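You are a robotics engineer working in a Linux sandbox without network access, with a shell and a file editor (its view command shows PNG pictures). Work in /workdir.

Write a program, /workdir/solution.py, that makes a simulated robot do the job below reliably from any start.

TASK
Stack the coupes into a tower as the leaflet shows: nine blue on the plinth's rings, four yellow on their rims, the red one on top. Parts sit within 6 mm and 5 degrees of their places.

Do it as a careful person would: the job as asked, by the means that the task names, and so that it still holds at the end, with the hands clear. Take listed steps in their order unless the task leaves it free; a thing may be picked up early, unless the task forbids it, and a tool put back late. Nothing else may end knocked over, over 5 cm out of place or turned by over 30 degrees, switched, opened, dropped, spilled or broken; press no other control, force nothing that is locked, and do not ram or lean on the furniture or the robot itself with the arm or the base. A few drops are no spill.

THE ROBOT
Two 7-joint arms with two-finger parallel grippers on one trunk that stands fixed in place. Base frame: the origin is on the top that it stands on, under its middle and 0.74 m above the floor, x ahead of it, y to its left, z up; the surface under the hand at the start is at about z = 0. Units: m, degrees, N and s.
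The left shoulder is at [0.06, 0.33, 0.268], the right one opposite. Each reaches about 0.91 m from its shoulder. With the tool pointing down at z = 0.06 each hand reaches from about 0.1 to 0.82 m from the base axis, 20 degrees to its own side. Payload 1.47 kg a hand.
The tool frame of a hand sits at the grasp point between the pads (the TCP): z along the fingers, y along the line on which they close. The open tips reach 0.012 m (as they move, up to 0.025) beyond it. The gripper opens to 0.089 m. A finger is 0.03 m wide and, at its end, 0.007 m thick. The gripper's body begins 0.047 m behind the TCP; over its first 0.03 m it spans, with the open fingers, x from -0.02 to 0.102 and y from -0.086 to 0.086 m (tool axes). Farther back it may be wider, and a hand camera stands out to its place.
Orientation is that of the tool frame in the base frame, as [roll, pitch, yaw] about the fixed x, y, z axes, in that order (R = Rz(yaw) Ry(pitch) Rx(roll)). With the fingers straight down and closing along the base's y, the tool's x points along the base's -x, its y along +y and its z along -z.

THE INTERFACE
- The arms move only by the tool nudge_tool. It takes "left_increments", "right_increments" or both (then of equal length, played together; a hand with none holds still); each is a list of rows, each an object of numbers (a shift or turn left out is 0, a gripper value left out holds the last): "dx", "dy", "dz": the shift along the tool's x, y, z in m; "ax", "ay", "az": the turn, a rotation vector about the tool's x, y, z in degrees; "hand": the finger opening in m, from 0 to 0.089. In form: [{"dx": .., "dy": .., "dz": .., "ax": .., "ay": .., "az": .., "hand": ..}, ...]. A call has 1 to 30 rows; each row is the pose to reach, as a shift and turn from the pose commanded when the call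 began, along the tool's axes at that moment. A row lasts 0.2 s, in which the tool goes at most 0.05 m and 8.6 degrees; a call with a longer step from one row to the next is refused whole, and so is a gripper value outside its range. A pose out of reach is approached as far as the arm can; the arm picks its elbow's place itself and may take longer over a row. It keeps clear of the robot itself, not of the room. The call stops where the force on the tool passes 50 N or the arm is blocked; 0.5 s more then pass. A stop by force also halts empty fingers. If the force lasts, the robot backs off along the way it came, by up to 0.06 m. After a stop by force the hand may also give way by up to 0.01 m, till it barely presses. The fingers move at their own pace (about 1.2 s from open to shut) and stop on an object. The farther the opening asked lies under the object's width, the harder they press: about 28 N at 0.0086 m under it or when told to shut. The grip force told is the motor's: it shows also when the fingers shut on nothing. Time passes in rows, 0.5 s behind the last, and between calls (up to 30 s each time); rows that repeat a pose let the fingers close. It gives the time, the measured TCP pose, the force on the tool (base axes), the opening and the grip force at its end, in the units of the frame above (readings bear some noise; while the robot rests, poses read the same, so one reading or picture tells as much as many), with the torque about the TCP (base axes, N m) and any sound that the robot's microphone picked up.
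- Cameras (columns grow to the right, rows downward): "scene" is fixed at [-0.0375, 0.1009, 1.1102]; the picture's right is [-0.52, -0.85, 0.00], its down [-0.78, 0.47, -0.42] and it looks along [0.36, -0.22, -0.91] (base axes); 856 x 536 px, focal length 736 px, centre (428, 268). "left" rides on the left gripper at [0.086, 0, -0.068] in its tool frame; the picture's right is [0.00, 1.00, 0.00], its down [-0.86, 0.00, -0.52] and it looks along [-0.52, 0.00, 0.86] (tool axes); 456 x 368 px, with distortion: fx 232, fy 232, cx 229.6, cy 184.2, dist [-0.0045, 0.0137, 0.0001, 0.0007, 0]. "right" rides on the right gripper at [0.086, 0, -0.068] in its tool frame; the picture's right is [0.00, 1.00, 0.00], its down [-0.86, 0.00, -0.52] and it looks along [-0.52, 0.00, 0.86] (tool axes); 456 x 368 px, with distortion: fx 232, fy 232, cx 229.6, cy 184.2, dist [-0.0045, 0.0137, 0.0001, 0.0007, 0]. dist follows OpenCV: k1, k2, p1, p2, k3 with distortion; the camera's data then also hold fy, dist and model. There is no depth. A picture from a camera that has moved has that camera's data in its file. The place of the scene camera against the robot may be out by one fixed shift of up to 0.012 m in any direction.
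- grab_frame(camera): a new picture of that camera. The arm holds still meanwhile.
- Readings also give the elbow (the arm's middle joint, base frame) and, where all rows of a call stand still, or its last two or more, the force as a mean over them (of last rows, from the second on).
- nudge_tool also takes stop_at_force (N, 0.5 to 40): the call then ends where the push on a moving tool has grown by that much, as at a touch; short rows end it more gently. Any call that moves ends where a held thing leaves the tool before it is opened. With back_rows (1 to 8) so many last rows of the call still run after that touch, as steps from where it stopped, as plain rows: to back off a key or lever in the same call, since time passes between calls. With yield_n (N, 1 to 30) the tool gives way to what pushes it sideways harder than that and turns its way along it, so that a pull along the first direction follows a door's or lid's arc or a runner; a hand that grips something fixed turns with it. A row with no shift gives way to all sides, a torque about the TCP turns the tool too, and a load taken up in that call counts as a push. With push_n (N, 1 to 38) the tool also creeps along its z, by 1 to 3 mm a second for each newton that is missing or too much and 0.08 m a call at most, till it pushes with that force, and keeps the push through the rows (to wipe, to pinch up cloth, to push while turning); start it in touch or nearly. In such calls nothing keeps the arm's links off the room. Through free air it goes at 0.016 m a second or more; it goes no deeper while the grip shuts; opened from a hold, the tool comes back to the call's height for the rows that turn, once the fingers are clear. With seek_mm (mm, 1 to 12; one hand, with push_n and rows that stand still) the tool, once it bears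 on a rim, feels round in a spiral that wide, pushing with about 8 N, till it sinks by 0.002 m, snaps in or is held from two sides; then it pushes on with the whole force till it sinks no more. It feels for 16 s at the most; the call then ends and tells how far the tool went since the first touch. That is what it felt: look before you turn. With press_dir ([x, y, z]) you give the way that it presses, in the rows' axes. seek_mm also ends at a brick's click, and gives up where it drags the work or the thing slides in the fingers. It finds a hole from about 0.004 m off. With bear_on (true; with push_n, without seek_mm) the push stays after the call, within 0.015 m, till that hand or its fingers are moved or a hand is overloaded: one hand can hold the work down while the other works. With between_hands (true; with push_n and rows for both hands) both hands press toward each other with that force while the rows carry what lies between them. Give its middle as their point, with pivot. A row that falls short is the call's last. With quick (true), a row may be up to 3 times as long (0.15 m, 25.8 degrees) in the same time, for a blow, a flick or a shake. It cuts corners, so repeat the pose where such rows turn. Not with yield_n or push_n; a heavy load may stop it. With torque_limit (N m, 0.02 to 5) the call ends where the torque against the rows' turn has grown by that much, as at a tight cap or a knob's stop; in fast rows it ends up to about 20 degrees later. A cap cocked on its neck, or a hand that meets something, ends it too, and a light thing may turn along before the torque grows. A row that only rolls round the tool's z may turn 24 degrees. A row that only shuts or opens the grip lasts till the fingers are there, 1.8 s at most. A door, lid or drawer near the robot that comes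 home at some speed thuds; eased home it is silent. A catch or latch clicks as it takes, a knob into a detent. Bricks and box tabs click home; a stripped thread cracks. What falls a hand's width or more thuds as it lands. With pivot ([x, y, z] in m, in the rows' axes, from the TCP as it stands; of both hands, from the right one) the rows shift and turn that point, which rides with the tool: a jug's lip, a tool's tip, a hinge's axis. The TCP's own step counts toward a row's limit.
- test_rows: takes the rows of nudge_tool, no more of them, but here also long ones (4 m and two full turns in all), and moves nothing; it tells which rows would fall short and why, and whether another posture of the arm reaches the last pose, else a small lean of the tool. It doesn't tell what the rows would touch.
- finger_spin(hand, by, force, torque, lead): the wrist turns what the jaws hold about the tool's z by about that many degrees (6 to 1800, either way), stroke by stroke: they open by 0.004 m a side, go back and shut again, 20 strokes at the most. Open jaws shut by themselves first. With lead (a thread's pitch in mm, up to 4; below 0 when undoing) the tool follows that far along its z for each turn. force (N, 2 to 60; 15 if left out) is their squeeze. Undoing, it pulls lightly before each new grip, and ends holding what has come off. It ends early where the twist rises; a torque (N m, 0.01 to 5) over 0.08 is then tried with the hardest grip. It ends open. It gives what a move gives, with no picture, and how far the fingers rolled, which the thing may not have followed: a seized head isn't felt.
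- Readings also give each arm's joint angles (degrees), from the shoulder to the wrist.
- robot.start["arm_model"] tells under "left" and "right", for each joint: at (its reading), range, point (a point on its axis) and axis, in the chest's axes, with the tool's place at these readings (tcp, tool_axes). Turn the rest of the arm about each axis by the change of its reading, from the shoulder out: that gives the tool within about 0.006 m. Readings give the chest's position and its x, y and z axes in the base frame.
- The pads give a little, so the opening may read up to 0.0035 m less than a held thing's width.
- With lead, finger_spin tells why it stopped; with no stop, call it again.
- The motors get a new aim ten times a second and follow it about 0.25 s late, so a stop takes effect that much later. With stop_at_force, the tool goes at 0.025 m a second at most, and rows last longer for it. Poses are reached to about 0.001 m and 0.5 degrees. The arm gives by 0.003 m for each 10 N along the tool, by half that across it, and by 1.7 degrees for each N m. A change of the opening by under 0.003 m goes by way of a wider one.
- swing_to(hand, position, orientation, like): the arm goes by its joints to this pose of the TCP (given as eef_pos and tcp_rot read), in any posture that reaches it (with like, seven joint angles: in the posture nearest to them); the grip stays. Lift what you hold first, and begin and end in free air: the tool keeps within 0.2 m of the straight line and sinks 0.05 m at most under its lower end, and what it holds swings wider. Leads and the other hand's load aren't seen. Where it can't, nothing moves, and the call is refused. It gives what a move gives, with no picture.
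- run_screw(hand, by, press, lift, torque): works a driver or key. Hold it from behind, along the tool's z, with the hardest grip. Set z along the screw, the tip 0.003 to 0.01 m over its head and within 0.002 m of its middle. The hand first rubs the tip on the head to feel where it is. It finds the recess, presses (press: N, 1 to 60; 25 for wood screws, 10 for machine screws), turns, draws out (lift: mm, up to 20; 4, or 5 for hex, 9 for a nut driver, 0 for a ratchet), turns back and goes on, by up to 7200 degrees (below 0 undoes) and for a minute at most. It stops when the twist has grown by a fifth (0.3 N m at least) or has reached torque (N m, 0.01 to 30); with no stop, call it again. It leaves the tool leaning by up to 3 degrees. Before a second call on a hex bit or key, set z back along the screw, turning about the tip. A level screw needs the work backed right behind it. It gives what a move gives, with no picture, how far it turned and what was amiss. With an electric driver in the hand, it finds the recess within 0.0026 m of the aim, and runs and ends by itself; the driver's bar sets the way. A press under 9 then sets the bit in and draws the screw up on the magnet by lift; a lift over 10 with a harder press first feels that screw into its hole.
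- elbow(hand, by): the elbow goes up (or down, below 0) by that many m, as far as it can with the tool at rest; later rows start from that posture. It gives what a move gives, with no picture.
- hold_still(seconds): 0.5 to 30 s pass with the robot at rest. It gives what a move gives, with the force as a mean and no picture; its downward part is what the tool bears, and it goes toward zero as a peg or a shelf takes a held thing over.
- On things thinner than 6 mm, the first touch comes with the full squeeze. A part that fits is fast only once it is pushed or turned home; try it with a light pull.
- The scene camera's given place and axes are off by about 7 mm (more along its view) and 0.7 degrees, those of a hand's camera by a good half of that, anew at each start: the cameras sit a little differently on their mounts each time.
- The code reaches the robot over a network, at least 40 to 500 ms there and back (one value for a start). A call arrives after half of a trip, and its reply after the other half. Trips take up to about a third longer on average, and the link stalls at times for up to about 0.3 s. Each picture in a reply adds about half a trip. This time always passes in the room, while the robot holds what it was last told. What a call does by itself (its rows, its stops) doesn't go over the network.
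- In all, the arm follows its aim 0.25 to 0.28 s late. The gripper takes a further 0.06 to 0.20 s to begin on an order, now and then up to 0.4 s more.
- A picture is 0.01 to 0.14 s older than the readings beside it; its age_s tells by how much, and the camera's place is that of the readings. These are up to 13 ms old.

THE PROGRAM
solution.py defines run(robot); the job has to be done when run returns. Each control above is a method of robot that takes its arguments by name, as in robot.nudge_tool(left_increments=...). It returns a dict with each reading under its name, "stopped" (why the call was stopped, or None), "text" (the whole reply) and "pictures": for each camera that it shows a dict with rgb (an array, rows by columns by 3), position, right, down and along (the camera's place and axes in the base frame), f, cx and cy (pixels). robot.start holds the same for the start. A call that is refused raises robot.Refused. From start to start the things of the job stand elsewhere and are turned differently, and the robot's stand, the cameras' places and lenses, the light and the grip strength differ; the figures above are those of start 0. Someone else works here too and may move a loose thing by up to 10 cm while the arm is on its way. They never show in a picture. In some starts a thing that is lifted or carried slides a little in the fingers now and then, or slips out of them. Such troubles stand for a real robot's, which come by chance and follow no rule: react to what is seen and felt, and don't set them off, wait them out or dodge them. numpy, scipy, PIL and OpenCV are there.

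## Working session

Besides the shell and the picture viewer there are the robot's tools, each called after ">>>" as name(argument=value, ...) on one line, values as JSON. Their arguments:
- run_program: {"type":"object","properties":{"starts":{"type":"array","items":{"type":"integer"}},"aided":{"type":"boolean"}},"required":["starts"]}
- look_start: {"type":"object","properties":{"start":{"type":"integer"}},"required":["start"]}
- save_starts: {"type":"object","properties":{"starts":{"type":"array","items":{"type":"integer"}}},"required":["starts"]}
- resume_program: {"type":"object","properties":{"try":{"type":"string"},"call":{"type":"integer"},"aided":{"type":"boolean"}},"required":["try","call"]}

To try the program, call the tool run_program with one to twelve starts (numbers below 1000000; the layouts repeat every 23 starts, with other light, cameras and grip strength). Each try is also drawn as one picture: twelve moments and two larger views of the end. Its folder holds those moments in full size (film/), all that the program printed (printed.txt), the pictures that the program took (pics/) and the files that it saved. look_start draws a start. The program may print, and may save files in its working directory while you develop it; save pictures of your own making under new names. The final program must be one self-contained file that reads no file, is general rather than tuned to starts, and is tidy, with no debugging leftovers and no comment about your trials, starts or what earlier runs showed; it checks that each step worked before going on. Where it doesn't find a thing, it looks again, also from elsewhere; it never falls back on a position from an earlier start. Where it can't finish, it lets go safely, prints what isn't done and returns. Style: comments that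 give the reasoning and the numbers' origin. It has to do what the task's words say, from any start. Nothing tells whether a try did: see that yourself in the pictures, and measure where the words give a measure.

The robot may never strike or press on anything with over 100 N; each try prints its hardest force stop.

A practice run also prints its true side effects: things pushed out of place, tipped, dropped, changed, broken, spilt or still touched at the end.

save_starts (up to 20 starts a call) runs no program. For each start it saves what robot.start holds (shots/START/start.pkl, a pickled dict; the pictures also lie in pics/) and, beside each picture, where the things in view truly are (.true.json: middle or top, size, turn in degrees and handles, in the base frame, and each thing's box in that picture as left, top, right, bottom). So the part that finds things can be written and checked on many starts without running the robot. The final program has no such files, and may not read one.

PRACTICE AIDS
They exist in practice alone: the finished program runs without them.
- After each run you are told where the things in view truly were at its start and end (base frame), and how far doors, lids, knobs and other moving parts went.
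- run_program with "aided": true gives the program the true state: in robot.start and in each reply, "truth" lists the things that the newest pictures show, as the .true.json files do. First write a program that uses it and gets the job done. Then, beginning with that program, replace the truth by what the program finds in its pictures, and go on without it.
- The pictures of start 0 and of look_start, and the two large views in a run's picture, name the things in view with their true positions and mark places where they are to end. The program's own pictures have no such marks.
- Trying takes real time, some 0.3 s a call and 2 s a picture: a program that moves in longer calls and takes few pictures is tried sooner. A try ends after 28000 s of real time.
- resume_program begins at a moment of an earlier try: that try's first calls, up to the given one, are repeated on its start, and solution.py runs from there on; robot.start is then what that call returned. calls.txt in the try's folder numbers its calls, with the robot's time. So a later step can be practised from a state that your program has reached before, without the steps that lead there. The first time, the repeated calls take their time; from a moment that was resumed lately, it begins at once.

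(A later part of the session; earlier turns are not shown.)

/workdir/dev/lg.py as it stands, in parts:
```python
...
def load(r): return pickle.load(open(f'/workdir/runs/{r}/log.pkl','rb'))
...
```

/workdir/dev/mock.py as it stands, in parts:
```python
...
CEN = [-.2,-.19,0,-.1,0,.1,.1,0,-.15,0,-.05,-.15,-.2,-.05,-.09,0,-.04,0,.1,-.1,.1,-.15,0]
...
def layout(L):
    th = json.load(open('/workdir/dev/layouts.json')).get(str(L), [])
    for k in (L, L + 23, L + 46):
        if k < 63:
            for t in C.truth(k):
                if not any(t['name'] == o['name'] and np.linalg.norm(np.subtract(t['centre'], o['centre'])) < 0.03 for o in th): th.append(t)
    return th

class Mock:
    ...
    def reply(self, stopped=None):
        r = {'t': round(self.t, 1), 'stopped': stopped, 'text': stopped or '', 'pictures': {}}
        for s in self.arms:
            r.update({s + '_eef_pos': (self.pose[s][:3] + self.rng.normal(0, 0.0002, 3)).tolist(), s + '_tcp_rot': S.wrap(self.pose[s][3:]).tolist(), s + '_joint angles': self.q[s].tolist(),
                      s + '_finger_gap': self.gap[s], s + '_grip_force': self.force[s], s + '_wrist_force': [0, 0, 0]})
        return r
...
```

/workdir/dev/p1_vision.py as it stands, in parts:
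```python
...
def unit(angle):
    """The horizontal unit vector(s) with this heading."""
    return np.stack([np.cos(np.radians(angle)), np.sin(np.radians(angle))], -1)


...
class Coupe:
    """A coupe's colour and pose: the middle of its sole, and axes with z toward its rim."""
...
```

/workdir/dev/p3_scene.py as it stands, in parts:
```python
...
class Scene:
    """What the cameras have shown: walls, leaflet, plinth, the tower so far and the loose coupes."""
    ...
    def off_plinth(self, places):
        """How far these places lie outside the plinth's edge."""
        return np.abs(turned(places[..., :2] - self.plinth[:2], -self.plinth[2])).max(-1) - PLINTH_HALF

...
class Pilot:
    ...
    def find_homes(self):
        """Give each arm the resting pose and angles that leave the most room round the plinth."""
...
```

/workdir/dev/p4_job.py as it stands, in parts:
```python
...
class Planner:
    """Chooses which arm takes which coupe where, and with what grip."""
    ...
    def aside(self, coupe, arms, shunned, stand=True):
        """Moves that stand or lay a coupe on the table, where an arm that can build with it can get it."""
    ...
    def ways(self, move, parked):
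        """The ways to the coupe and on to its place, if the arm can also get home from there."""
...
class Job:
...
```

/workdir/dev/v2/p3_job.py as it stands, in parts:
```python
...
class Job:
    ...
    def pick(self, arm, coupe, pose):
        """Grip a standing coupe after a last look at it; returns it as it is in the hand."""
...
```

```bash
cd /workdir/dev; for f in 4 9 13 17 19 21 23 28 31 39 47 49; do echo "=== f$f"; head -1 /tmp/mock/f/f$f.txt | cut -c1-250; grep "MOCK\|TROUBLE\|IMPASSE\|front\|plinth at" /tmp/mock/f/f$f.txt | cut -c1-170 | head -14; done
```

```text
=== f4
FUZZ 45 {'seed': 4, 'slips': {17: 'lie', 10: 'stand', 18: 'lie', 19: 'slide'}, 'knocks': {17: 'two'}, 'moves': [13, 6], 'jitter': 0}
[30] front [1. 1.] [25.7 25.6 13.2 13.1] 
[30] plinth at [ 0.261  -0.004  -1.9995  0.012 ], rings fit to 0.02 mm; leaflet at [ 0.502  0.04  -3.   ]; middle -0.004 {'left': [-0.0, 0.0, -0.0, -0.0, -0.0, -0.0], 'ri
  MOCK slip stand [ 0.31  -0.209  0.115]
[201] TROUBLE the blue coupe slipped out [  0.315  -0.208   0.187 180.      0.     15.411] 
  MOCK slip lie [0.303 0.035 0.108]
  MOCK knock two blue [0.325 0.056 0.012]
  MOCK knock two yellow [ 0.229 -0.034  0.09 ]
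[349] TROUBLE the yellow coupe slipped out [  0.307   0.038   0.18  180.      0.     43.001] 
  MOCK slip lie [ 0.44  -0.14   0.029]
[398] TROUBLE the yellow coupe slipped out [  0.438  -0.135   0.101 180.      0.    116.559] 
  MOCK slip slide [ 0.285 -0.094  0.115]
[613] IMPASSE 1 [('yellow', array([0.093, 0.15 , 0.023]), 86), ('yellow', array([0.162, 0.194, 0.023]), 86), ('red', array([0.44, 0.13, 0.  ]), 0)] ['yellow at [0.5, -0.5
[615] IMPASSE 2 [('yellow', array([0.093, 0.15 , 0.023]), 86), ('yellow', array([0.162, 0.194, 0.023]), 86), ('red', array([0.44, 0.13, 0.  ]), 0)] ['yellow at [0.5, -0.5
[615] IMPASSE 3 [('yellow', array([0.093, 0.15 , 0.023]), 86), ('yellow', array([0.162, 0.194, 0.023]), 86), ('red', array([0.44, 0.13, 0.  ]), 0)] ['yellow at [0.5, -0.5
=== f9
FUZZ 26 {'seed': 9, 'slips': {19: 'slide', 6: 'flip', 3: 'slide', 12: 'slide'}, 'knocks': {6: 'two', 12: 'lie'}, 'moves': [0, 2], 'jitter': 0}
[35] front [1. 1.] [25.7 28.2 15.  13.7] 
[35] plinth at [ 0.223  -0.096  12.0015  0.012 ], rings fit to 0.03 mm; leaflet at [ 0.498 -0.068  6.   ]; middle -0.108 {'left': [0.0, -0.0, -0.0, 0.0, -0.0, 0.0], 'righ
  MOCK slip slide [ 0.39  -0.156  0.115]
  MOCK slip flip [ 0.453 -0.223  0.115]
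  MOCK knock two blue [ 0.175 -0.17   0.012]
  MOCK knock two blue [ 0.162 -0.109  0.012]
[137] TROUBLE the blue coupe slipped out [  0.459  -0.223   0.187 180.      0.      0.573] 
  MOCK slip slide [0.41  0.015 0.115]
[598] TROUBLE the blue coupe is not where it was seen [  0.442  -0.157   0.135 180.      0.     24.357] 
=== f13
FUZZ 56 {'seed': 13, 'slips': {16: 'stand', 17: 'lie', 2: 'slide'}, 'knocks': {16: 'two'}, 'moves': [7, 12], 'jitter': 1}
[28] front [ 1. -1.] [25.5 25.7 13.1 13.2] 
[28] plinth at [ 0.345  -0.013   2.0019  0.012 ], rings fit to 0.02 mm; leaflet at [ 0.522 -0.08   0.   ]; middle -0.056 {'left': [0.0, 0.0, -0.0, -0.0, 0.0, 0.0], 'right
  MOCK slip slide [ 0.427 -0.157  0.115]
  MOCK slip stand [0.391 0.221 0.121]
  MOCK knock two yellow [0.313 0.017 0.09 ]
  MOCK knock two yellow [ 0.377 -0.043  0.09 ]
[323] TROUBLE the red coupe slipped out [  0.395   0.219   0.193 180.      0.    -16.792] 
  MOCK slip lie [ 0.385 -0.219  0.13 ]
[383] TROUBLE the yellow coupe slipped out [  0.39   -0.266   0.187 180.    -25.673 -84.029] 
[433] IMPASSE 1 [('red', array([0.478, 0.267, 0.   ]), 0), ('yellow', array([ 0.446, -0.176,  0.024]), 87), ('yellow', array([0.14, 0.04, 0.  ]), 0)] ['yellow at [-0.5, 0
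[452] IMPASSE 2 [('red', array([0.478, 0.267, 0.   ]), 0), ('yellow', array([ 0.446, -0.176,  0.024]), 87), ('yellow', array([0.14, 0.04, 0.  ]), 0)] ['yellow at [-0.5, 0
=== f17
FUZZ 46 {'seed': 17, 'slips': {3: 'lie', 4: 'lie', 9: 'lie', 11: 'lie'}, 'knocks': {9: 'lie'}, 'moves': [], 'jitter': 1}
[43] front [1. 1.] [25.5 26.3 13.2 13.1] 
[43] plinth at [ 0.379  -0.195  -2.0005  0.012 ], rings fit to 0.02 mm; leaflet at [ 0.51  -0.188  0.   ]; middle -0.208 {'left': [-0.0, -0.0, -0.0, 0.0, -0.0, -0.0], 'ri
  MOCK slip lie [ 0.2   -0.11   0.001]
[101] TROUBLE the blue coupe slipped out [  0.205  -0.113   0.071 180.     20.    -32.446] 
  MOCK EVENT hand hits something at [  0.205  -0.113   0.071 180.     20.    -32.446] guarded=None
  MOCK slip lie [ 0.397 -0.233  0.115]
  MOCK knock lie blue [ 0.315 -0.255  0.012]
[217] TROUBLE the blue coupe slipped out [  0.401  -0.23    0.187 180.      0.     35.819] 
  MOCK slip lie [ 0.383 -0.315  0.115]
[280] TROUBLE the blue coupe slipped out [  0.387  -0.313   0.187 180.      0.     28.891] 
[430] TROUBLE the coupe is not where it was let go [  0.152  -0.094   0.078 180.     16.721  68.581] 
=== f19
FUZZ 37 {'seed': 19, 'slips': {7: 'lie', 18: 'lie'}, 'knocks': {}, 'moves': [11, 4], 'jitter': 1}
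[5] TROUBLE the right arm would fall short [   0.39    -0.041    0.337  180.       0.    -180.   ] [   0.549   -0.33     0.216  180.       0.    -180.   ] 
[12] TROUBLE the right arm would fall short [  0.42    0.22    0.36  180.      0.    -16.981] [   0.549   -0.33     0.216  180.       0.    -180.   ] 
[17] TROUBLE the right arm would fall short [  0.42    0.22    0.36  180.      0.    -16.981] [   0.549   -0.33     0.216  180.       0.    -180.   ] 
[22] TROUBLE the right arm would fall short [  0.42    0.22    0.36  180.      0.    -16.981] [   0.549   -0.33     0.216  180.       0.    -180.   ] 
[27] TROUBLE the right arm would fall short [  0.42    0.22    0.36  180.      0.    -16.981] [   0.549   -0.33     0.216  180.       0.    -180.   ] 
[32] TROUBLE the right arm would fall short [  0.42    0.22    0.36  180.      0.    -16.981] [   0.549   -0.33     0.216  180.       0.    -180.   ] 
[37] TROUBLE the right arm would fall short [  0.42    0.22    0.36  180.      0.    -16.981] [   0.549   -0.33     0.216  180.       0.    -180.   ] 
[42] TROUBLE the right arm would fall short [  0.42    0.22    0.36  180.      0.    -16.981] [   0.549   -0.33     0.216  180.       0.    -180.   ] 
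=== f21
FUZZ 18 {'seed': 21, 'slips': {8: 'lie', 12: 'stand', 9: 'slide', 14: 'lie'}, 'knocks': {8: 'two', 9: 'two'}, 'moves': [14], 'jitter': 1}
[33] front [1. 1.] [25.8 25.5 13.3 13. ] 
[33] plinth at [ 0.371   0.088  -7.0016  0.012 ], rings fit to 0.02 mm; leaflet at [ 0.51   0.112 -3.   ]; middle 0.108 {'left': [0.0, -0.0, -0.0, 0.0, 0.0, -0.0], 'right
  MOCK slip lie [0.481 0.354 0.115]
  MOCK knock two blue [0.425 0.019 0.012]
  MOCK knock two blue [0.302 0.034 0.012]
[173] TROUBLE the blue coupe slipped out [  0.482   0.359   0.187 180.      0.     77.492] 
  MOCK slip slide [ 0.283 -0.142  0.115]
  MOCK slip stand [ 0.433 -0.045  0.115]
[283] TROUBLE the yellow coupe slipped out [  0.437  -0.047   0.187 180.      0.    -23.641] 
[624] IMPASSE 1 [('red', array([0.17, 0.55, 0.  ]), 0), ('yellow', array([0.306, 0.531, 0.   ]), 0), ('blue', array([0.463, 0.454, 0.024]), 87), ('blue', array([ 0.264, -
[1046] IMPASSE 2 [('blue', array([0.463, 0.454, 0.024]), 87), ('blue', array([ 0.264, -0.   ,  0.036]), 86), ('yellow', array([0.306, 0.531, 0.   ]), 0), ('yellow', array
[1333] IMPASSE 3 [('blue', array([0.463, 0.454, 0.024]), 87), ('blue', array([ 0.264, -0.   ,  0.036]), 86), ('red', array([0.17, 0.55, 0.  ]), 0), ('yellow', array([ 0.4
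=== f23
FUZZ 2 {'seed': 23, 'slips': {9: 'lie', 13: 'stand', 6: 'slide'}, 'knocks': {9: 'shift', 13: 'shift'}, 'moves': [10, 6], 'jitter': 1, 'shove': (-0.004, -0.016)}
[30] front [ 1. -1.] [25.7 25.6 13.1 13.3] 
[30] plinth at [0.255  0.024  3.0031 0.012 ], rings fit to 0.02 mm; leaflet at [0.53  0.052 0.   ]; middle -0.008 {'left': [0.0, 0.1, 0.0, -0.0, 0.0, 0.0], 'right': [0.0,
[91] TROUBLE the plinth is not where it was [  0.208   0.066   0.109 180.      0.    -41.997] 
[125] front [ 1. -1.] [25.7 25.6 13.1 13.2] 
[125] plinth at [0.251 0.008 3.001 0.012], rings fit to 0.02 mm; leaflet at [0.53  0.052 0.   ]; middle -0.008 {'left': [0.0, -0.1, -0.0, 0.0, 0.0, 0.0], 'right': [0.0, 0
  MOCK slip slide [ 0.413 -0.089  0.115]
  MOCK slip lie [ 0.355 -0.035  0.115]
  MOCK knock shift blue [0.186 0.067 0.012]
[232] TROUBLE the blue coupe slipped out [  0.359  -0.038   0.187 180.      0.    -31.889] 
[1400] IMPASSE 1 [('yellow', array([0.466, 0.333, 0.   ]), 0), ('red', array([0.394, 0.465, 0.   ]), 0), ('blue', array([ 0.32, -0.35,  0.  ]), 0), ('yellow', array([0.44
=== f28
FUZZ 41 {'seed': 28, 'slips': {5: 'lie', 17: 'lie', 16: 'lie', 15: 'slide'}, 'knocks': {}, 'moves': [12, 10], 'jitter': 1}
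[28] front [1. 1.] [25.8 25.5 13.3 13. ] 
[28] plinth at [ 0.371   0.088  -7.0005  0.012 ], rings fit to 0.02 mm; leaflet at [ 0.51   0.112 -3.   ]; middle 0.108 {'left': [0.0, -0.0, -0.0, 0.0, 0.0, -0.0], 'right
  MOCK slip lie [0.325 0.108 0.106]
[112] TROUBLE the blue coupe slipped out [  0.329   0.111   0.178 180.      0.     37.999] 
  MOCK slip slide [0.429 0.319 0.115]
  MOCK slip lie [0.187 0.026 0.115]
[345] TROUBLE the yellow coupe slipped out [  0.19    0.03    0.187 180.      0.     62.4  ] 
  MOCK slip lie [0.186 0.001 0.108]
[390] TROUBLE the yellow coupe slipped out [  0.194  -0.011   0.184 180.    -54.732 123.69 ] 
[444] TROUBLE there is no room for the coupe as it is held now [  0.261  -0.081   0.099 180.    -66.819 141.34 ] 
[447] IMPASSE 1 [('yellow', array([ 0.075, -0.078,  0.   ]), 0), ('red', array([0.212, 0.277, 0.   ]), 0)] ['yellow at [-0.5, 0.5]'] []
[451] IMPASSE 2 [('yellow', array([ 0.075, -0.078,  0.   ]), 0), ('red', array([0.212, 0.277, 0.   ]), 0)] ['yellow at [-0.5, 0.5]'] []
[451] IMPASSE 3 [('yellow', array([ 0.075, -0.078,  0.   ]), 0), ('red', array([0.212, 0.277, 0.   ]), 0)] ['yellow at [-0.5, 0.5]'] []
  MOCK EVENT dropped 0.002 tilt 67
=== f31
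FUZZ 34 {'seed': 31, 'slips': {10: 'lie', 2: 'stand', 11: 'lie', 13: 'lie'}, 'knocks': {10: 'two'}, 'moves': [0, 10], 'jitter': 1}
[44] front [ 1. -1.] [25.6 26.8 13.4 13.5] 
[44] plinth at [ 0.296  -0.149   2.9976  0.012 ], rings fit to 0.02 mm; leaflet at [ 0.51  -0.148  0.   ]; middle -0.156 {'left': [-0.0, 0.1, 0.0, -0.0, -0.0, -0.0], 'rig
  MOCK slip stand [ 0.157 -0.017  0.114]
[80] TROUBLE the blue coupe slipped out [  0.16   -0.022   0.184 180.     20.    -58.244] 
  MOCK slip lie [0.173 0.1   0.115]
  MOCK knock two blue [ 0.234 -0.152  0.012]
  MOCK knock two blue [ 0.358 -0.146  0.012]
[214] TROUBLE the blue coupe slipped out [  0.177   0.097   0.187 180.      0.    -33.9  ] 
  MOCK slip lie [ 0.241 -0.002  0.158]
[279] TROUBLE the blue coupe slipped out [  0.305   0.025   0.187 180.     13.899  22.369] 
  MOCK slip lie [ 0.44  -0.5    0.009]
[327] TROUBLE the red coupe slipped out [  0.442  -0.496   0.082 180.      0.     65.885] 
[367] TROUBLE there is no room for the coupe as it is held now [   0.142   -0.59     0.099  180.     -66.922 -162.903] 
[370] IMPASSE 1 [('blue', array([0.459, 0.26 , 0.   ]), 0), ('blue', array([0.1  , 0.121, 0.024]), 87), ('blue', array([ 0.324, -0.204,  0.036]), 87), ('blue', array([0.2
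=== f39
FUZZ 61 {'seed': 39, 'slips': {5: 'lie', 11: 'lie', 15: 'slide'}, 'knocks': {5: 'shift', 11: 'lie'}, 'moves': [5, 11], 'jitter': 0}
[30] front [ 1. -1.] [25.5 25.5 13.  13. ] 
[30] plinth at [ 0.294  -0.018   0.0012  0.012 ], rings fit to 0.02 mm; leaflet at [0.522 0.06  0.   ]; middle 0.000 {'left': [-0.0, -0.0, -0.0, 0.0, -0.0, -0.0], 'right'
  MOCK slip lie [0.392 0.061 0.115]
  MOCK knock shift blue [ 0.232 -0.018  0.012]
[126] TROUBLE the blue coupe slipped out [  0.397   0.059   0.187 180.      0.    -21.537] 
  MOCK slip lie [ 0.381 -0.084  0.115]
  MOCK knock lie blue [0.232 0.044 0.012]
[267] TROUBLE the blue coupe slipped out [  0.384  -0.087   0.187 180.      0.    -51.531] 
[958] IMPASSE 1 [('blue', array([0.258, 0.129, 0.024]), 87), ('yellow', array([0.29, 0.43, 0.  ]), 0), ('yellow', array([ 0.247, -0.195,  0.   ]), 0), ('yellow', array([0
[1405] IMPASSE 2 [('yellow', array([ 0.247, -0.195,  0.   ]), 0), ('blue', array([0.44 , 0.4  , 0.028]), 90), ('blue', array([0.44, 0.16, 0.  ]), 0), ('yellow', array([ 0
=== f47
FUZZ 6 {'seed': 47, 'slips': {11: 'lie', 15: 'slide', 9: 'lie'}, 'knocks': {11: 'lie'}, 'moves': [2], 'jitter': 0}
[37] front [ 1. -1.] [30.8 46.8 15.5 16.1] 
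[37] plinth at [0.225  0.137  2.9938 0.012 ], rings fit to 0.02 mm; leaflet at [0.51 0.1  0.  ]; middle 0.092 {'left': [-0.0, -0.0, -0.0, 0.0, -0.0, -0.0], 'right': [-0.0
  MOCK slip lie [0.323 0.098 0.115]
[198] TROUBLE the blue coupe slipped out [  0.327   0.095   0.187 180.      0.    -38.816] 
  MOCK slip lie [ 0.38  -0.14   0.085]
  MOCK knock lie blue [0.222 0.199 0.012]
[249] TROUBLE the blue coupe slipped out [  0.382  -0.144   0.157 180.      0.    -74.21 ] 
  MOCK slip slide [ 0.285 -0.037  0.079]
=== f49
FUZZ 2 {'seed': 49, 'slips': {17: 'lie', 12: 'stand'}, 'knocks': {12: 'lie'}, 'moves': [4, 14], 'jitter': 0}
[30] front [ 1. -1.] [25.7 25.6 13.1 13.3] 
[30] plinth at [0.255  0.024  3.0039 0.012 ], rings fit to 0.02 mm; leaflet at [0.522 0.052 0.   ]; middle -0.004 {'left': [0.0, 0.1, 0.0, -0.0, -0.0, 0.0], 'right': [0.0
  MOCK slip stand [0.29  0.134 0.115]
  MOCK knock lie blue [0.255 0.024 0.012]
[252] TROUBLE the yellow coupe slipped out [  0.295   0.135   0.187 180.      0.      5.47 ] 
[312] TROUBLE the coupe is not where it was let go [  0.439  -0.272   0.077 180.     16.74  -88.493] 
[396] TROUBLE there is no room for the coupe as it is held now [   0.441   -0.406    0.099  180.     -72.358 -101.889] 
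  MOCK slip lie [ 0.447 -0.377  0.075]
[401] TROUBLE the blue coupe slipped out [   0.447   -0.375    0.146  180.     -72.358 -101.889] 
[437] TROUBLE there is no room for the coupe as it is held now [  0.44   -0.348   0.099 180.    -66.401 -93.013] 
[450] IMPASSE 1 [('red', array([0.401, 0.417, 0.   ]), 0), ('yellow', array([0.393, 0.186, 0.   ]), 0), ('yellow', array([0.507, 0.323, 0.   ]), 0), ('yellow', array([ 0.
[470] IMPASSE 2 [('red', array([0.401, 0.417, 0.   ]), 0), ('yellow', array([0.393, 0.186, 0.   ]), 0), ('yellow', array([0.507, 0.323, 0.   ]), 0), ('yellow', array([ 0.
```

```bash
cd /workdir/dev; mkdir -p v5; cp p1_vision.py p2_arm.py p3_scene.py p4_job.py mock.py v5/; cat mk.sh; cat dbg.py; cat > d1.py <<'E'
import numpy as np, mock as M
for L in range(23):
    th = M.layout(L); c = M.CEN[L]
    P = np.array([t['centre'][:2] for t in th if t['name'].endswith('coupe')])
    out = []
    for p in P:
        for s, b in (('L', (.06, .33)), ('R', (.06, -.33))):
            r = np.linalg.norm(p - b)
            if r < 0.2: out.append('%s r%.3f b%d' % (s, r, np.degrees(np.arctan2(*(p - b)[::-1])) * (1 if s == 'L' else -1)))
        if np.linalg.norm(p) < 0.2: out.append('P(%.2f,%.2f)' % tuple(p))
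    print(L, c, len(P), 'x %.3f..%.3f  y-c %.3f..%.3f' % (P[:, 0].min(), P[:, 0].max(), P[:, 1].min() - c, P[:, 1].max() - c), out)
E
python3 d1.py
```

```text
#!/bin/bash
# mk.sh dbg.py: debugging build; mk.sh: final build
cd /workdir/dev
if [ -n "$1" ]; then cat p1_vision.py p2_arm.py p3_scene.py p4_job.py "$@" > ../solution.py; else cat p1_vision.py p2_arm.py p3_scene.py p4_job.py | sed '/#D$/d' > ../solution.py; fi
python3 -c "import sys; sys.path.insert(0,'/workdir'); sys.dont_write_bytecode=True; import solution"; date


class Recorder:
    def __init__(self, robot):
        self._robot, self.start, self.Refused, self.log = robot, robot.start, robot.Refused, [("start", {}, robot.start)]

    def __getattr__(self, name):
        def call(**kwargs):
            try:
                reply = getattr(self._robot, name)(**kwargs)
            except self.Refused as refusal:
                self.log.append((name, kwargs, {"refused": str(refusal)}))
                raise
            self.log.append((name, kwargs, reply))
            return reply
        return call

    def save(self):
        import pickle
        def slim(reply):
            reply = dict(reply)
            if reply.get("pictures"):
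                reply["pictures"] = {c: {k: v for k, v in p.items() if k != "rgb"} for c, p in reply["pictures"].items()}
            return reply
        pickle.dump([(n, k, slim(r)) for n, k, r in self.log], open("log.pkl", "wb"))


np.set_printoptions(suppress=True, linewidth=200)
RECORDER = None


def dbg(*words):
    print("[%d]" % (len(RECORDER.log) - 1 if RECORDER else 0), *words, file=OUT, flush=True)


def run(robot):
    global RECORDER, OUT
    OUT = None if type(robot).__name__ == "Mock" else open("dbg.txt", "w")
    RECORDER = Recorder(robot)
    try:
        Job(RECORDER).build()
    finally:
        RECORDER.save()
0 -0.2 14 x 0.081..0.519  y-c -0.412..0.387 ['R r0.130 b-80', 'P(0.11,-0.11)', 'R r0.144 b50', 'R r0.182 b-34']
1 -0.19 14 x 0.153..0.595  y-c -0.486..0.369 ['R r0.196 b9', 'L r0.177 b-58', 'R r0.184 b58', 'P(0.18,0.04)']
2 0 14 x 0.066..0.581  y-c -0.318..0.438 ['P(0.07,0.11)', 'L r0.121 b-85', 'R r0.151 b-33', 'R r0.161 b-77', 'P(0.10,-0.17)']
3 -0.1 14 x 0.141..0.572  y-c -0.415..0.359 ['R r0.153 b-2', 'L r0.194 b-65', 'R r0.146 b46']
4 0 14 x 0.108..0.472  y-c -0.397..0.427 ['L r0.169 b-73', 'P(0.11,0.17)', 'L r0.194 b21', 'R r0.129 b-19', 'L r0.126 b-13', 'L r0.183 b-40']
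5 0.1 14 x 0.112..0.498  y-c -0.384..0.392 ['R r0.191 b-74', 'P(0.11,-0.15)', 'R r0.197 b-27', 'L r0.125 b26']
6 0.1 14 x 0.117..0.455  y-c -0.386..0.467 ['L r0.130 b-1', 'P(0.12,-0.13)', 'R r0.125 b-52']
7 0 14 x 0.080..0.511  y-c -0.445..0.392 ['R r0.192 b-84', 'P(0.08,-0.14)', 'L r0.194 b18', 'R r0.199 b-32', 'P(0.12,0.07)']
8 -0.15 14 x 0.096..0.433  y-c -0.431..0.393 ['P(0.10,0.04)', 'L r0.131 b-45', 'R r0.186 b52', 'R r0.135 b15']
9 0 14 x 0.106..0.491  y-c -0.423..0.430 ['L r0.193 b-22', 'R r0.153 b-12', 'L r0.125 b-68', 'P(0.14,-0.04)', 'R r0.134 b43']
10 -0.05 14 x 0.044..0.522  y-c -0.434..0.384 ['P(0.04,-0.13)', 'R r0.142 b13', 'P(0.15,0.00)', 'L r0.189 b-26']
11 -0.15 14 x 0.118..0.534  y-c -0.440..0.366 ['P(0.15,0.10)', 'R r0.146 b29', 'R r0.116 b-60']
12 -0.2 14 x 0.103..0.527  y-c -0.282..0.364 ['R r0.166 b19', 'P(0.16,-0.02)', 'R r0.153 b73']
13 -0.05 14 x 0.012..0.491  y-c -0.448..0.469 ['P(0.01,0.11)', 'R r0.181 b-99', 'P(0.03,-0.15)', 'R r0.163 b23']
14 -0.09 14 x 0.088..0.507  y-c -0.448..0.426 ['R r0.114 b-18', 'P(0.13,0.11)', 'R r0.193 b-81', 'P(0.09,-0.14)', 'L r0.122 b-31']
15 0 14 x 0.034..0.481  y-c -0.426..0.444 ['P(0.03,-0.12)', 'L r0.152 b3', 'R r0.114 b-38', 'L r0.190 b36', 'P(0.14,0.03)']
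16 -0.04 14 x 0.084..0.526  y-c -0.473..0.376 ['P(0.08,0.13)', 'L r0.198 b-53', 'L r0.168 b-2', 'R r0.153 b20', 'R r0.168 b-80', 'P(0.09,-0.16)', 'R r0.197 b-47']
17 0 14 x 0.086..0.447  y-c -0.322..0.370 ['R r0.103 b-75', 'P(0.14,-0.04)', 'L r0.169 b-71', 'R r0.189 b-29', 'P(0.14,0.05)']
18 0.1 14 x 0.068..0.515  y-c -0.482..0.364 ['R r0.184 b16', 'P(0.10,0.03)', 'R r0.125 b-34', 'P(0.11,-0.11)', 'L r0.149 b-25', 'L r0.136 b-86']
19 -0.1 13 x 0.141..0.508  y-c -0.415..0.438 ['L r0.145 b3', 'R r0.192 b-50', 'R r0.155 b-18', 'L r0.137 b-53', 'R r0.167 b17']
20 0.1 14 x 0.127..0.548  y-c -0.375..0.415 ['R r0.152 b-63', 'L r0.199 b-22', 'R r0.171 b-24']
21 -0.15 14 x 0.063..0.431  y-c -0.445..0.431 ['P(0.11,0.01)', 'R r0.173 b-2', 'P(0.14,0.13)', 'R r0.116 b87', 'R r0.132 b-88', 'R r0.195 b47']
22 0 14 x 0.102..0.530  y-c -0.410..0.421 ['L r0.172 b-75', 'P(0.10,0.16)', 'R r0.173 b-59', 'R r0.141 b-2', 'L r0.199 b-47', 'R r0.158 b30']
```

View /workdir/runs/018_start180/film/11_739s.png

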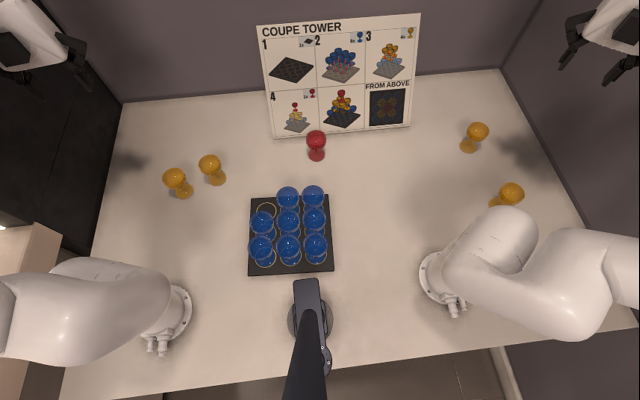

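```bash
cd /workdir/dev; cat > bench.py <<'E'
"""A job that knows the scene without looking, both arms at home."""
import numpy as np, mock as M
S = M.S
def job_for(n, mid=None, quiet=True, **k):
    m = M.Mock(n, **k)
    if quiet: S.dbg = lambda *a: None
    else: S.OUT = None
    S.Scene.note_room = lambda self, views: None
    j = S.Job(m); sc = j.scene
    if mid is not None: m.leaflet[1] += mid - m.mid; m.plinth[1] += mid - m.mid; m.mid = mid
    sc.leaflet = m.leaflet.copy(); sc.walls = np.array([m.mid - S.WALL, m.mid + S.WALL]); sc.plinth = np.append(m.plinth, 0.012)
    j.pilot.find_homes()
    for a in j.arms:
        pose, q = j.pilot.homes[a]; m.pose[a.side] = pose.copy(); m.q[a.side] = q.copy(); j.pilot.at_home.add(a)
    for a in j.arms: a.reading = m.reply(); a.pose = m.pose[a.side].copy()
    j.planner = S.Planner(j.arms, sc, j.pilot)
    return j, m
E
cat > d2.py <<'E'
import sys, time, numpy as np, bench as B
S = B.S
n, side = int(sys.argv[1]), int(sys.argv[2])
j, m = B.job_for(n); arm = j.arms[side]; P = j.planner
print('layout', n, 'mid', m.mid, arm.side, 'range', arm.model['range'].tolist())
angs = list(range(-180, 180, 15))
print('      ' + ''.join('%5d' % a for a in angs))
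for r in (0.10, 0.115, 0.13, 0.16, 0.19, 0.22, 0.26):
    line = ''
    for a in angs:
        p = arm.base + r * S.unit(a * arm.outward)
        if p[0] < -0.06 or abs(p[1] - m.mid) > 0.58 or np.linalg.norm(p) < 0.09 or j.scene.off_plinth(p) < 0.03: line += '    .'; continue
        c = S.Coupe('blue', (*p, 0)); j.scene.loose = [c]
        cnt = 0; ok = None
        for mv in P.aside(c, j.arms, []):
            cnt += 1
            if P.ways(mv, True): ok = mv; break
            if cnt > 40: break
        line += '%5s' % ('%s%d' % (ok.arm.side[0], ok.pick[4]) if ok else 'X' if cnt else 'XX')
    print('%.3f ' % r + line, flush=True)
E
(time python3 d2.py 19 1) > /tmp/o1 2>&1 & (time python3 d2.py 2 0) > /tmp/o2 2>&1; wait; cat /tmp/o1 /tmp/o2
```

```text
layout 19 mid -0.1 right range [[-175.0, 175.0], [-116.0, 118.0], [-175.0, 175.0], [-3.0, 181.0], [-175.0, 175.0], [-95.0, 178.0], [-175.0, 175.0]]
       -180 -165 -150 -135 -120 -105  -90  -75  -60  -45  -30  -15    0   15   30   45   60   75   90  105  120  135  150  165
0.100     X    X    X    X    X  r44  r32  r32  r32  r32  r32  r32  r32  r32  r32  r32  r32    X    X    X    X    X    X    X
0.115     X    X    X    X r-55  r32  r20  r20  r20  r20  r20  r32  r32  r32  r32  r32    X r-44    X    X    X    X    X    X
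0.130     .    .    X    X r-44  r32  r20  r20  r20  r20  r20  r20  r20  r20  r20  r20  r20 r-32 r-32    X    X    X    X    .
0.160     .    .    . r-55 r-44  r20  r20  r20  r20  r20  r20  r20  r20  r20  r20  r20  r20  r20 r-20 r-44    X    X    .    .
0.190     .    .    .    . r-55  r20  r20  r20  r20  r20  r20  r20  r20  r20  r20  r20 r-20  r20 r-20 r-55 r-55    .    .    .
0.220     .    .    .    .    X  r20   r0   r0   r0   r0   r0   r0   r0   r0   r0   r0   r0   r0  r44 r-44 r-55    .    .    .
0.260     .    .    .    .    .    .   r0    .    .   r0   r0   r0   r0   r0   r0   r0   r0   r0   r0  r32    .    .    .    .

real	6m34.681s
user	6m31.807s
sys	0m0.105s
layout 2 mid 0 left range [[-175.0, 175.0], [-116.0, 118.0], [-175.0, 175.0], [-3.0, 181.0], [-175.0, 175.0], [-95.0, 178.0], [-175.0, 175.0]]
       -180 -165 -150 -135 -120 -105  -90  -75  -60  -45  -30  -15    0   15   30   45   60   75   90  105  120  135  150  165
0.100     X    X    X    X    X  l44  l32  l32  l32  l32  l32  l32  l32  l32  l32    X    X    X    X    X    X    X    X    X
0.115     X    X    X    X    X  l32  l20  l20  l32  l32  l32  l32  l32  l32  l32    X l-44    X    X    X    X    X    X    X
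0.130     .    .    X    X l-44  l32  l20  l20  l20  l20  l20  l20  l20  l20  l20 l-32 l-32    X    X    X    X    X    X    .
0.160     .    .    .    X l-44  l20  l20  l20  l20  l20  l20  l20  l20  l20  l20 l-20 l-20 l-44 l-55 l-55    X    X    .    .
0.190     .    .    .    .    X  l20  l20  l20  l20  l20  l20  l20  l20  l20  l20 l-20  l20  l32  l44 l-55    X    .    .    .
0.220     .    .    .    .    X  l20   l0    .    .   l0   l0   l0   l0   l0   l0   l0  l20  l32  l44    X    X    .    .    .
0.260     .    .    .    .    .    .   l0    .    .    .   l0   l0   l0   l0   l0   l0  l20    .    .    .    .    .    .    .

real	5m9.969s
user	5m6.596s
sys	0m0.104s
```

```bash
cd /workdir/dev; cat lg.py | head -30; cat > d3.py <<'E'
import lg, numpy as np, glob
np.set_printoptions(suppress=True, linewidth=200, precision=1)
n=0
for run in ('018_start180','018_start160'):
    L = lg.load(run); last = L[0][2]
    for name, k, r in L[1:]:
        if name == 'swing_to' and 'refused' not in r and n < 22:
            s = k['hand']; a = np.array(last[s + '_joint angles']); b = np.array(r[s + '_joint angles']); n += 1
            print(round(r['t'] - last['t'], 2), (b - a), 'vs like', (b - k['like']))
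            if n == 1: print(r['text'])
        if 'left_joint angles' in r: last = r
E
python3 d3.py; grep -h "stray" /workdir/runs/01[78]*/dbg.txt | wc -l; for r in /workdir/runs/01[678]*; do grep -A12 "stray" $r/dbg.txt | grep "stray\|pick\|TROUBLE" | cut -c1-140 | sed "s|^|$(basename $r) |"; done | head -70
```

```text
import sys, pickle, numpy as np
np.set_printoptions(suppress=True, linewidth=200)
def load(r): return pickle.load(open(f'/workdir/runs/{r}/log.pkl','rb'))
if __name__=='__main__':
    L=load(sys.argv[1]); a,b=int(sys.argv[2]),int(sys.argv[3])
    for i,(n,k,r) in list(enumerate(L))[a:b+1]:
        s='left' if 'left_increments' in k or k.get('hand')=='left' or k.get('camera')=='left' else 'right'
        if n in('nudge_tool','swing_to'):
            print(i,n,s,len(k.get(s+'_increments',[])),'t',r.get('t'),np.round(r[s+'_eef_pos'],3),np.round(r[s+'_tcp_rot']),np.round(r[s+'_joint angles']),'gap',r[s+'_finger_gap'],'F',r[s+'_wrist_force'],(r['stopped'] or '')[:70])
        else: print(i,n,k.get('camera',''),r.get('text','')[:60] if n=='test_rows' else '')
2.8 [-31.2   6.7  26.9   0.5  10.5  -2.   -8.8] vs like [-1.2  0.   1.1  0.1  0.4 -0.1 -0.2]
t: 2.8
left_eef_pos: [0.4122, 0.2109, 0.3237]
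left_tcp_rot: [180.0, 0.0, -180.0]
left_wrist_force: [0.3, 0.3, -0.5]
left_wrist_torque: [-0.01, -0.01, -0.04]
left_finger_gap: 0.0889
left_grip_force: 0.1
left_joint angles: [37.5, -21.8, -15.5, 121.9, -5.8, 79.2, -155.8]
left_elbow: [0.021, 0.3803, 0.5612]
right_eef_pos: [0.4365, -0.1521, 0.2658]
right_tcp_rot: [179.9, 0.0, 179.9]
right_wrist_force: [-0.2, -0.4, -0.2]
right_wrist_torque: [0.01, 0.02, -0.02]
right_finger_gap: 0.0887
right_grip_force: 0.1
right_joint angles: [52.1, -12.7, -24.7, 122.9, -5.5, 68.7, -150.0]
right_elbow: [0.0631, -0.3588, 0.5639]
chest position: [-0.0002, -0.0, 0.2682]
chest axes: [[1.0, 0.0, 0.0], [0.0, 1.0, 0.0], [0.0, 0.0, 1.0]]
head pan, tilt: [-7.5, 63.4]
1.3 [-26.9   1.2  24.7   0.1   5.6  -0.2  -4.8] vs like [-0.  -0.1  0.   0.1  0.1 -0.  -0.1]
1.4 [ 26.3  -4.1 -19.3  -0.2  -9.2   1.5   9.2] vs like [-0.8  0.   0.6  0.1  0.3 -0.2 -0.5]
1.5 [ 40.9 -20.9 -19.8  -2.5 -22.1  12.5  22.8] vs like [-3.4  3.   0.6  0.4  2.3 -2.1 -2.5]
1.4 [ 28.5   7.  -25.5   0.5 -11.1  -2.4   9. ] vs like [-0.9 -0.1  0.8 -0.   0.2 -0.1 -0. ]
1.3 [ 26.5   1.5 -24.9   0.1  -6.3  -0.3   5.2] vs like [-2.4  0.   2.3 -0.   0.5 -0.  -0.3]
3.4 [-24.7  -1.3  23.2   0.    5.8   0.2  -4.8] vs like [-0.5 -0.   0.5  0.1  0.1 -0.1 -0. ]
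1.8 [-48.6  22.8  25.5   2.4  24.9 -12.8 -25.6] vs like [-1.   0.3  0.8 -0.1  0.3  0.1 -0.5]
1.4 [-31.    2.7  23.8   0.3   9.9  -1.2  -9.8] vs like [ 0.3  0.1 -0.1 -0.  -0.2  0.   0.2]
1.4 [ 23.    6.4 -19.8   0.8 -12.   -3.4  10.6] vs like [-0.4 -0.1  0.4  0.1  0.2 -0.2 -0.2]
1.2 [ 20.4   1.6 -18.4   0.2  -8.7  -0.7   7.6] vs like [-2.3 -0.1  2.1  0.1  0.9 -0.1 -0.8]
1.5 [-35.8  12.1  22.6   1.2  16.1  -6.  -16. ] vs like [-0.6  0.1  0.4  0.   0.4 -0.1 -0.2]
1.4 [-28.3   2.2  21.7   0.2   9.1  -0.9  -9.2] vs like [ 0.1 -0.1 -0.2  0.1  0.1 -0.  -0. ]
1.4 [ 31.3  -2.9 -24.    0.  -10.2   0.9  10.2] vs like [-1.4  0.   0.9  0.3  0.5 -0.3 -0.5]
1.7 [ 48.8 -22.5 -25.5  -2.9 -24.9  13.3  25.7] vs like [-3.3  3.1  0.3  0.3  2.5 -2.1 -2.3]
1.1 [-14.7   3.4  10.    0.4   5.4  -1.6  -6. ] vs like [-1.8  0.5  1.5 -0.1  0.5 -0.  -0.6]
1.7 [-48.6  22.5  25.6   2.8  24.7 -13.1 -25.6] vs like [-1.1  0.2  1.   0.1  0.2 -0.1 -0.5]
1.4 [-31.1   2.6  23.8   0.2  10.1  -1.2  -9.9] vs like [ 0.2 -0.2 -0.1  0.1 -0.1 -0.2  0.1]
1.3 [ 24.9   5.4 -25.    0.1  -6.3   0.1   7.8] vs like [ 1.6 -0.  -1.6  0.2 -0.4 -0.2  0.3]
1.2 [ 20.5   1.1 -20.4  -0.2  -3.6   0.8   4.6] vs like [-1.5 -0.1  1.4  0.1  0.2 -0.2 -0.4]
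1.1 [ 0.1  0.   0.  -0.2  0.   0.2  0.2] vs like [-20.9   0.2  20.9  -0.2  -0.2   0.2   0.1]
1.6 [0. 0. 0. 0. 0. 0. 0.] vs like [-41.8   0.2  41.9  -0.2  -0.2   0.2   0.1]
46
017_start141 [205]   stray fits [(np.float64(2.36), array([ 0.105, -0.212,  0.027]), 97), (np.float64(2.39), array([ 0.105, -0.212,  0.027]), 97), (np.fl
017_start141 [205]   stray blue [ 0.1222 -0.2001  0.03  ] 97 -145
017_start141 [217] pick right blue [ 0.2138 -0.3214  0.    ] moved [1.8 1.8 0. ] 0.98 gap 0.0556 28.0 twist -30 pitch 20.0 swivels [None, None, None] [No
017_start141 [235] pick right blue [ 0.1546 -0.1787  0.0347] moved [ 0.6 -0.7 -0. ] 0.81 gap 0.056 28.0 twist -35 pitch 32.0 swivels [None, None, None] [
017_start141 [241] TROUBLE the coupe met something on its way in [  0.353  -0.15    0.052 179.7    38.1   -20.8  ] 
017_start141 [444]   stray fits [(np.float64(1.48), array([ 0.151, -0.072,  0.038]), 88), (np.float64(1.47), array([ 0.151, -0.072,  0.038]), 88), (np.fl
017_start141 [444]   stray blue [ 0.1588 -0.0911  0.0373] 88 112
017_start141 [451] pick right blue [ 0.1741 -0.1278  0.036 ] moved [ 0.9 -0.6  0. ] 0.67 gap 0.0545 28.0 twist -139 pitch -32.0 swivels [None, None, None
017_start141 [476] pick right blue [ 0.4094 -0.2315  0.    ] moved [ 2.1 -1.3  0. ] 1.0 gap 0.0554 27.9 twist -119 pitch 0.0 swivels [None, None, None] [
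017_start141 [483] TROUBLE there is no room for the coupe as it is held now [  0.189  -0.148   0.109 180.      0.     57.165] 
017_start160 [166]   stray fits [(np.float64(1.99), array([ 0.114, -0.01 ,  0.028]), 98), (np.float64(2.0), array([ 0.114, -0.01 ,  0.028]), 98), (np.flo
017_start160 [166]   stray blue [ 0.1342 -0.0065  0.0315] 98 -169
017_start160 [184] pick left blue [0.1717 0.0012 0.037 ] moved [-0.4  0.5 -0. ] 0.56 gap 0.055 21.2 twist 93 pitch 0.0 swivels [None, None, None] [None, 
017_start160 [194] TROUBLE the coupe is not where it was let go [  0.412   0.079   0.075 179.9     5.4    62.4  ] 
017_start160 [203]   stray fits [(np.float64(1.79), array([0.416, 0.075, 0.026]), 89), (np.float64(1.81), array([0.416, 0.075, 0.026]), 89)]
017_start160 [203]   stray blue [0.4255 0.0937 0.0254] 89 -118
017_start160 [228] pick right blue [0.4435 0.1287 0.0248] moved [-0.3  0.6  0. ] 0.64 gap 0.0556 21.2 twist 14 pitch -32.0 swivels [None, None, None] [No
017_start160 [366]   stray fits [(np.float64(2.34), array([ 0.328, -0.366,  0.028]), 87), (np.float64(2.31), array([ 0.328, -0.366,  0.028]), 87), (np.fl
017_start160 [366]   stray blue [ 0.3147 -0.3496  0.0269] 87 -51
017_start160 [384] pick right yellow [ 0.2912 -0.4398  0.    ] moved [-0.4 -0.7  0. ] 0.92 gap 0.055 20.9 twist 89 pitch 0.0 swivels [None, None, None] [
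017_start160 [410]   stray fits [(np.float64(1.49), array([ 0.328, -0.366,  0.027]), 86), (np.float64(1.4), array([ 0.328, -0.366,  0.027]), 87), (np.flo
017_start160 [410]   stray blue [ 0.3149 -0.3493  0.0261] 86 -52
017_start160 [432] TROUBLE the fingers met something on their way down [  0.333  -0.373   0.037 180.    -31.7   127.7  ] 
017_start160 [445]   stray fits [(np.float64(1.37), array([ 0.327, -0.366,  0.027]), 86), (np.float64(1.4), array([ 0.327, -0.366,  0.027]), 87), (np.flo
017_start160 [445]   stray blue [ 0.3145 -0.3497  0.0261] 86 -52
017_start160 [464] TROUBLE the fingers met something on their way down [  0.333  -0.372   0.037 179.8   -31.6   128.5  ] 
017_start160 [477]   stray fits [(np.float64(1.47), array([ 0.327, -0.366,  0.027]), 86), (np.float64(1.42), array([ 0.327, -0.366,  0.027]), 86), (np.fl
017_start160 [477]   stray blue [ 0.3141 -0.3496  0.0258] 85 -51
017_start160 [498] TROUBLE the fingers met something on their way down [  0.332  -0.373   0.038 180.    -31.9   127.3  ] 
017_start160 [511]   stray fits [(np.float64(1.3), array([ 0.327, -0.366,  0.028]), 86), (np.float64(1.31), array([ 0.327, -0.366,  0.028]), 85), (np.flo
017_start160 [511]   stray blue [ 0.3139 -0.3496  0.0261] 86 -51
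017_start160 [532] TROUBLE the fingers met something on their way down [  0.332  -0.372   0.038 180.1   -31.8   127.8  ] 
017_start160 [545]   stray fits [(np.float64(1.45), array([ 0.327, -0.366,  0.027]), 87), (np.float64(1.39), array([ 0.327, -0.366,  0.027]), 87), (np.fl
017_start160 [545]   stray blue [ 0.3144 -0.3492  0.026 ] 87 -52
017_start160 [564] TROUBLE the fingers met something on their way down [  0.333  -0.373   0.038 180.1   -32.1   128.4  ] 
017_start160 [577]   stray fits [(np.float64(1.43), array([ 0.327, -0.366,  0.027]), 87), (np.float64(1.37), array([ 0.327, -0.366,  0.027]), 87), (np.fl
017_start160 [577]   stray blue [ 0.3145 -0.3493  0.0263] 87 -52
017_start160 [598] TROUBLE the fingers met something on their way down [  0.331  -0.374   0.037 179.8   -31.8   127.9  ] 
017_start160 [611]   stray fits [(np.float64(1.34), array([ 0.327, -0.366,  0.027]), 87), (np.float64(1.3), array([ 0.327, -0.366,  0.027]), 86), (np.flo
017_start160 [611]   stray blue [ 0.3138 -0.3494  0.026 ] 87 -51
017_start160 [632] TROUBLE the fingers met something on their way down [  0.333  -0.372   0.038 180.    -31.8   128.   ] 
017_start160 [645]   stray fits [(np.float64(1.34), array([ 0.327, -0.366,  0.027]), 87), (np.float64(1.33), array([ 0.327, -0.366,  0.028]), 87), (np.fl
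017_start160 [645]   stray blue [ 0.3143 -0.3496  0.0265] 87 -51
017_start160 [679]   stray fits [(np.float64(1.43), array([ 0.327, -0.366,  0.027]), 86), (np.float64(1.34), array([ 0.327, -0.366,  0.027]), 87), (np.fl
017_start160 [679]   stray blue [ 0.3139 -0.3496  0.0258] 86 -51
017_start160 [713]   stray fits [(np.float64(1.39), array([ 0.327, -0.366,  0.027]), 87), (np.float64(1.42), array([ 0.327, -0.366,  0.027]), 87), (np.fl
017_start160 [713]   stray blue [ 0.3144 -0.3492  0.0262] 87 -52
017_start160 [745]   stray fits [(np.float64(1.49), array([ 0.328, -0.366,  0.028]), 85), (np.float64(1.4), array([ 0.328, -0.366,  0.028]), 86), (np.flo
017_start160 [745]   stray blue [ 0.3149 -0.3493  0.0266] 85 -51
017_start160 [782]   stray fits [(np.float64(1.39), array([ 0.444, -0.289,  0.028]), 89), (np.float64(1.39), array([ 0.444, -0.289,  0.028]), 89), (np.fl
017_start160 [782]   stray blue [ 0.4393 -0.2686  0.0272] 88 -77
017_start160 [803] pick right blue [ 0.4286 -0.2313  0.0261] moved [-2.  -0.7  0. ] 0.84 gap 0.0546 20.6 twist -81 pitch 20.0 swivels [None, None, None] 
017_start160 [805] TROUBLE the blue coupe slipped out [  0.458  -0.358   0.182 180.1    19.9   -76.6  ] 
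017_start160 [814]   stray fits [(np.float64(1.49), array([ 0.441, -0.296,  0.026]), 88), (np.float64(1.46), array([ 0.441, -0.296,  0.026]), 88), (np.fl
017_start160 [814]   stray blue [ 0.436  -0.2751  0.0253] 88 -77
017_start160 [835] pick right blue [ 0.4262 -0.236   0.0241] moved [-1.2  1.1  0. ] 0.87 gap 0.0538 20.7 twist -80 pitch 20.0 swivels [None, None, None] 
017_start160 [837] TROUBLE the blue coupe slipped out [  0.457  -0.358   0.187 180.1    14.7   -78.   ] 
017_start160 [846]   stray fits [(np.float64(1.64), array([ 0.499, -0.387,  0.027]), 87), (np.float64(1.67), array([ 0.499, -0.387,  0.027]), 87)]
017_start160 [846]   stray blue [ 0.5008 -0.4082  0.0261] 87 94
017_start160 [868] pick right blue [ 0.5038 -0.4475  0.0242] moved [ 0.1 -0.4  0. ] 0.95 gap 0.0553 21.0 twist 99 pitch 20.0 swivels [None, None, None] [
018_start141 [204]   stray fits [(np.float64(1.53), array([ 0.416, -0.04 ,  0.025]), 86), (np.float64(1.5), array([ 0.416, -0.04 ,  0.025]), 86), (np.flo
018_start141 [204]   stray blue [ 0.4034 -0.0235  0.0238] 86 -52
018_start141 [234] pick left blue [0.3786 0.0084 0.0212] moved [-1.1  1.1  0. ] 0.86 gap 0.0537 27.6 twist -7 pitch 20.0 swivels [None, None, None] [None
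018_start160 [132]   stray fits [(np.float64(2.27), array([ 0.322, -0.012,  0.039]), 86), (np.float64(2.28), array([ 0.322, -0.012,  0.039]), 85), (np.fl
018_start160 [132]   stray blue [0.331  0.0074 0.0376] 86 -114
018_start160 [152] pick right yellow [ 0.431  -0.0338  0.    ] moved [-0.1 -0.1  0. ] 0.95 gap 0.055 21.1 twist 0 pitch 0.0 swivels [None, None, None] [N
018_start160 [170] pick left blue [0.3477 0.0434 0.0346] moved [0.8 0.5 0. ] 0.82 gap 0.0541 21.4 twist -61 pitch 20.0 swivels [None, None, None] [None, 
018_start160 [172] TROUBLE the blue coupe slipped out [  0.437   0.069   0.187 180.1   -65.611 -87.725] 
018_start160 [187]   stray fits [(np.float64(2.85), array([ 0.386, -0.07 ,  0.027]), 87), (np.float64(2.89), array([ 0.386, -0.07 ,  0.027]), 87), (np.fl
018_start160 [187]   stray blue [ 0.3871 -0.0495  0.0256] 87 -93
```

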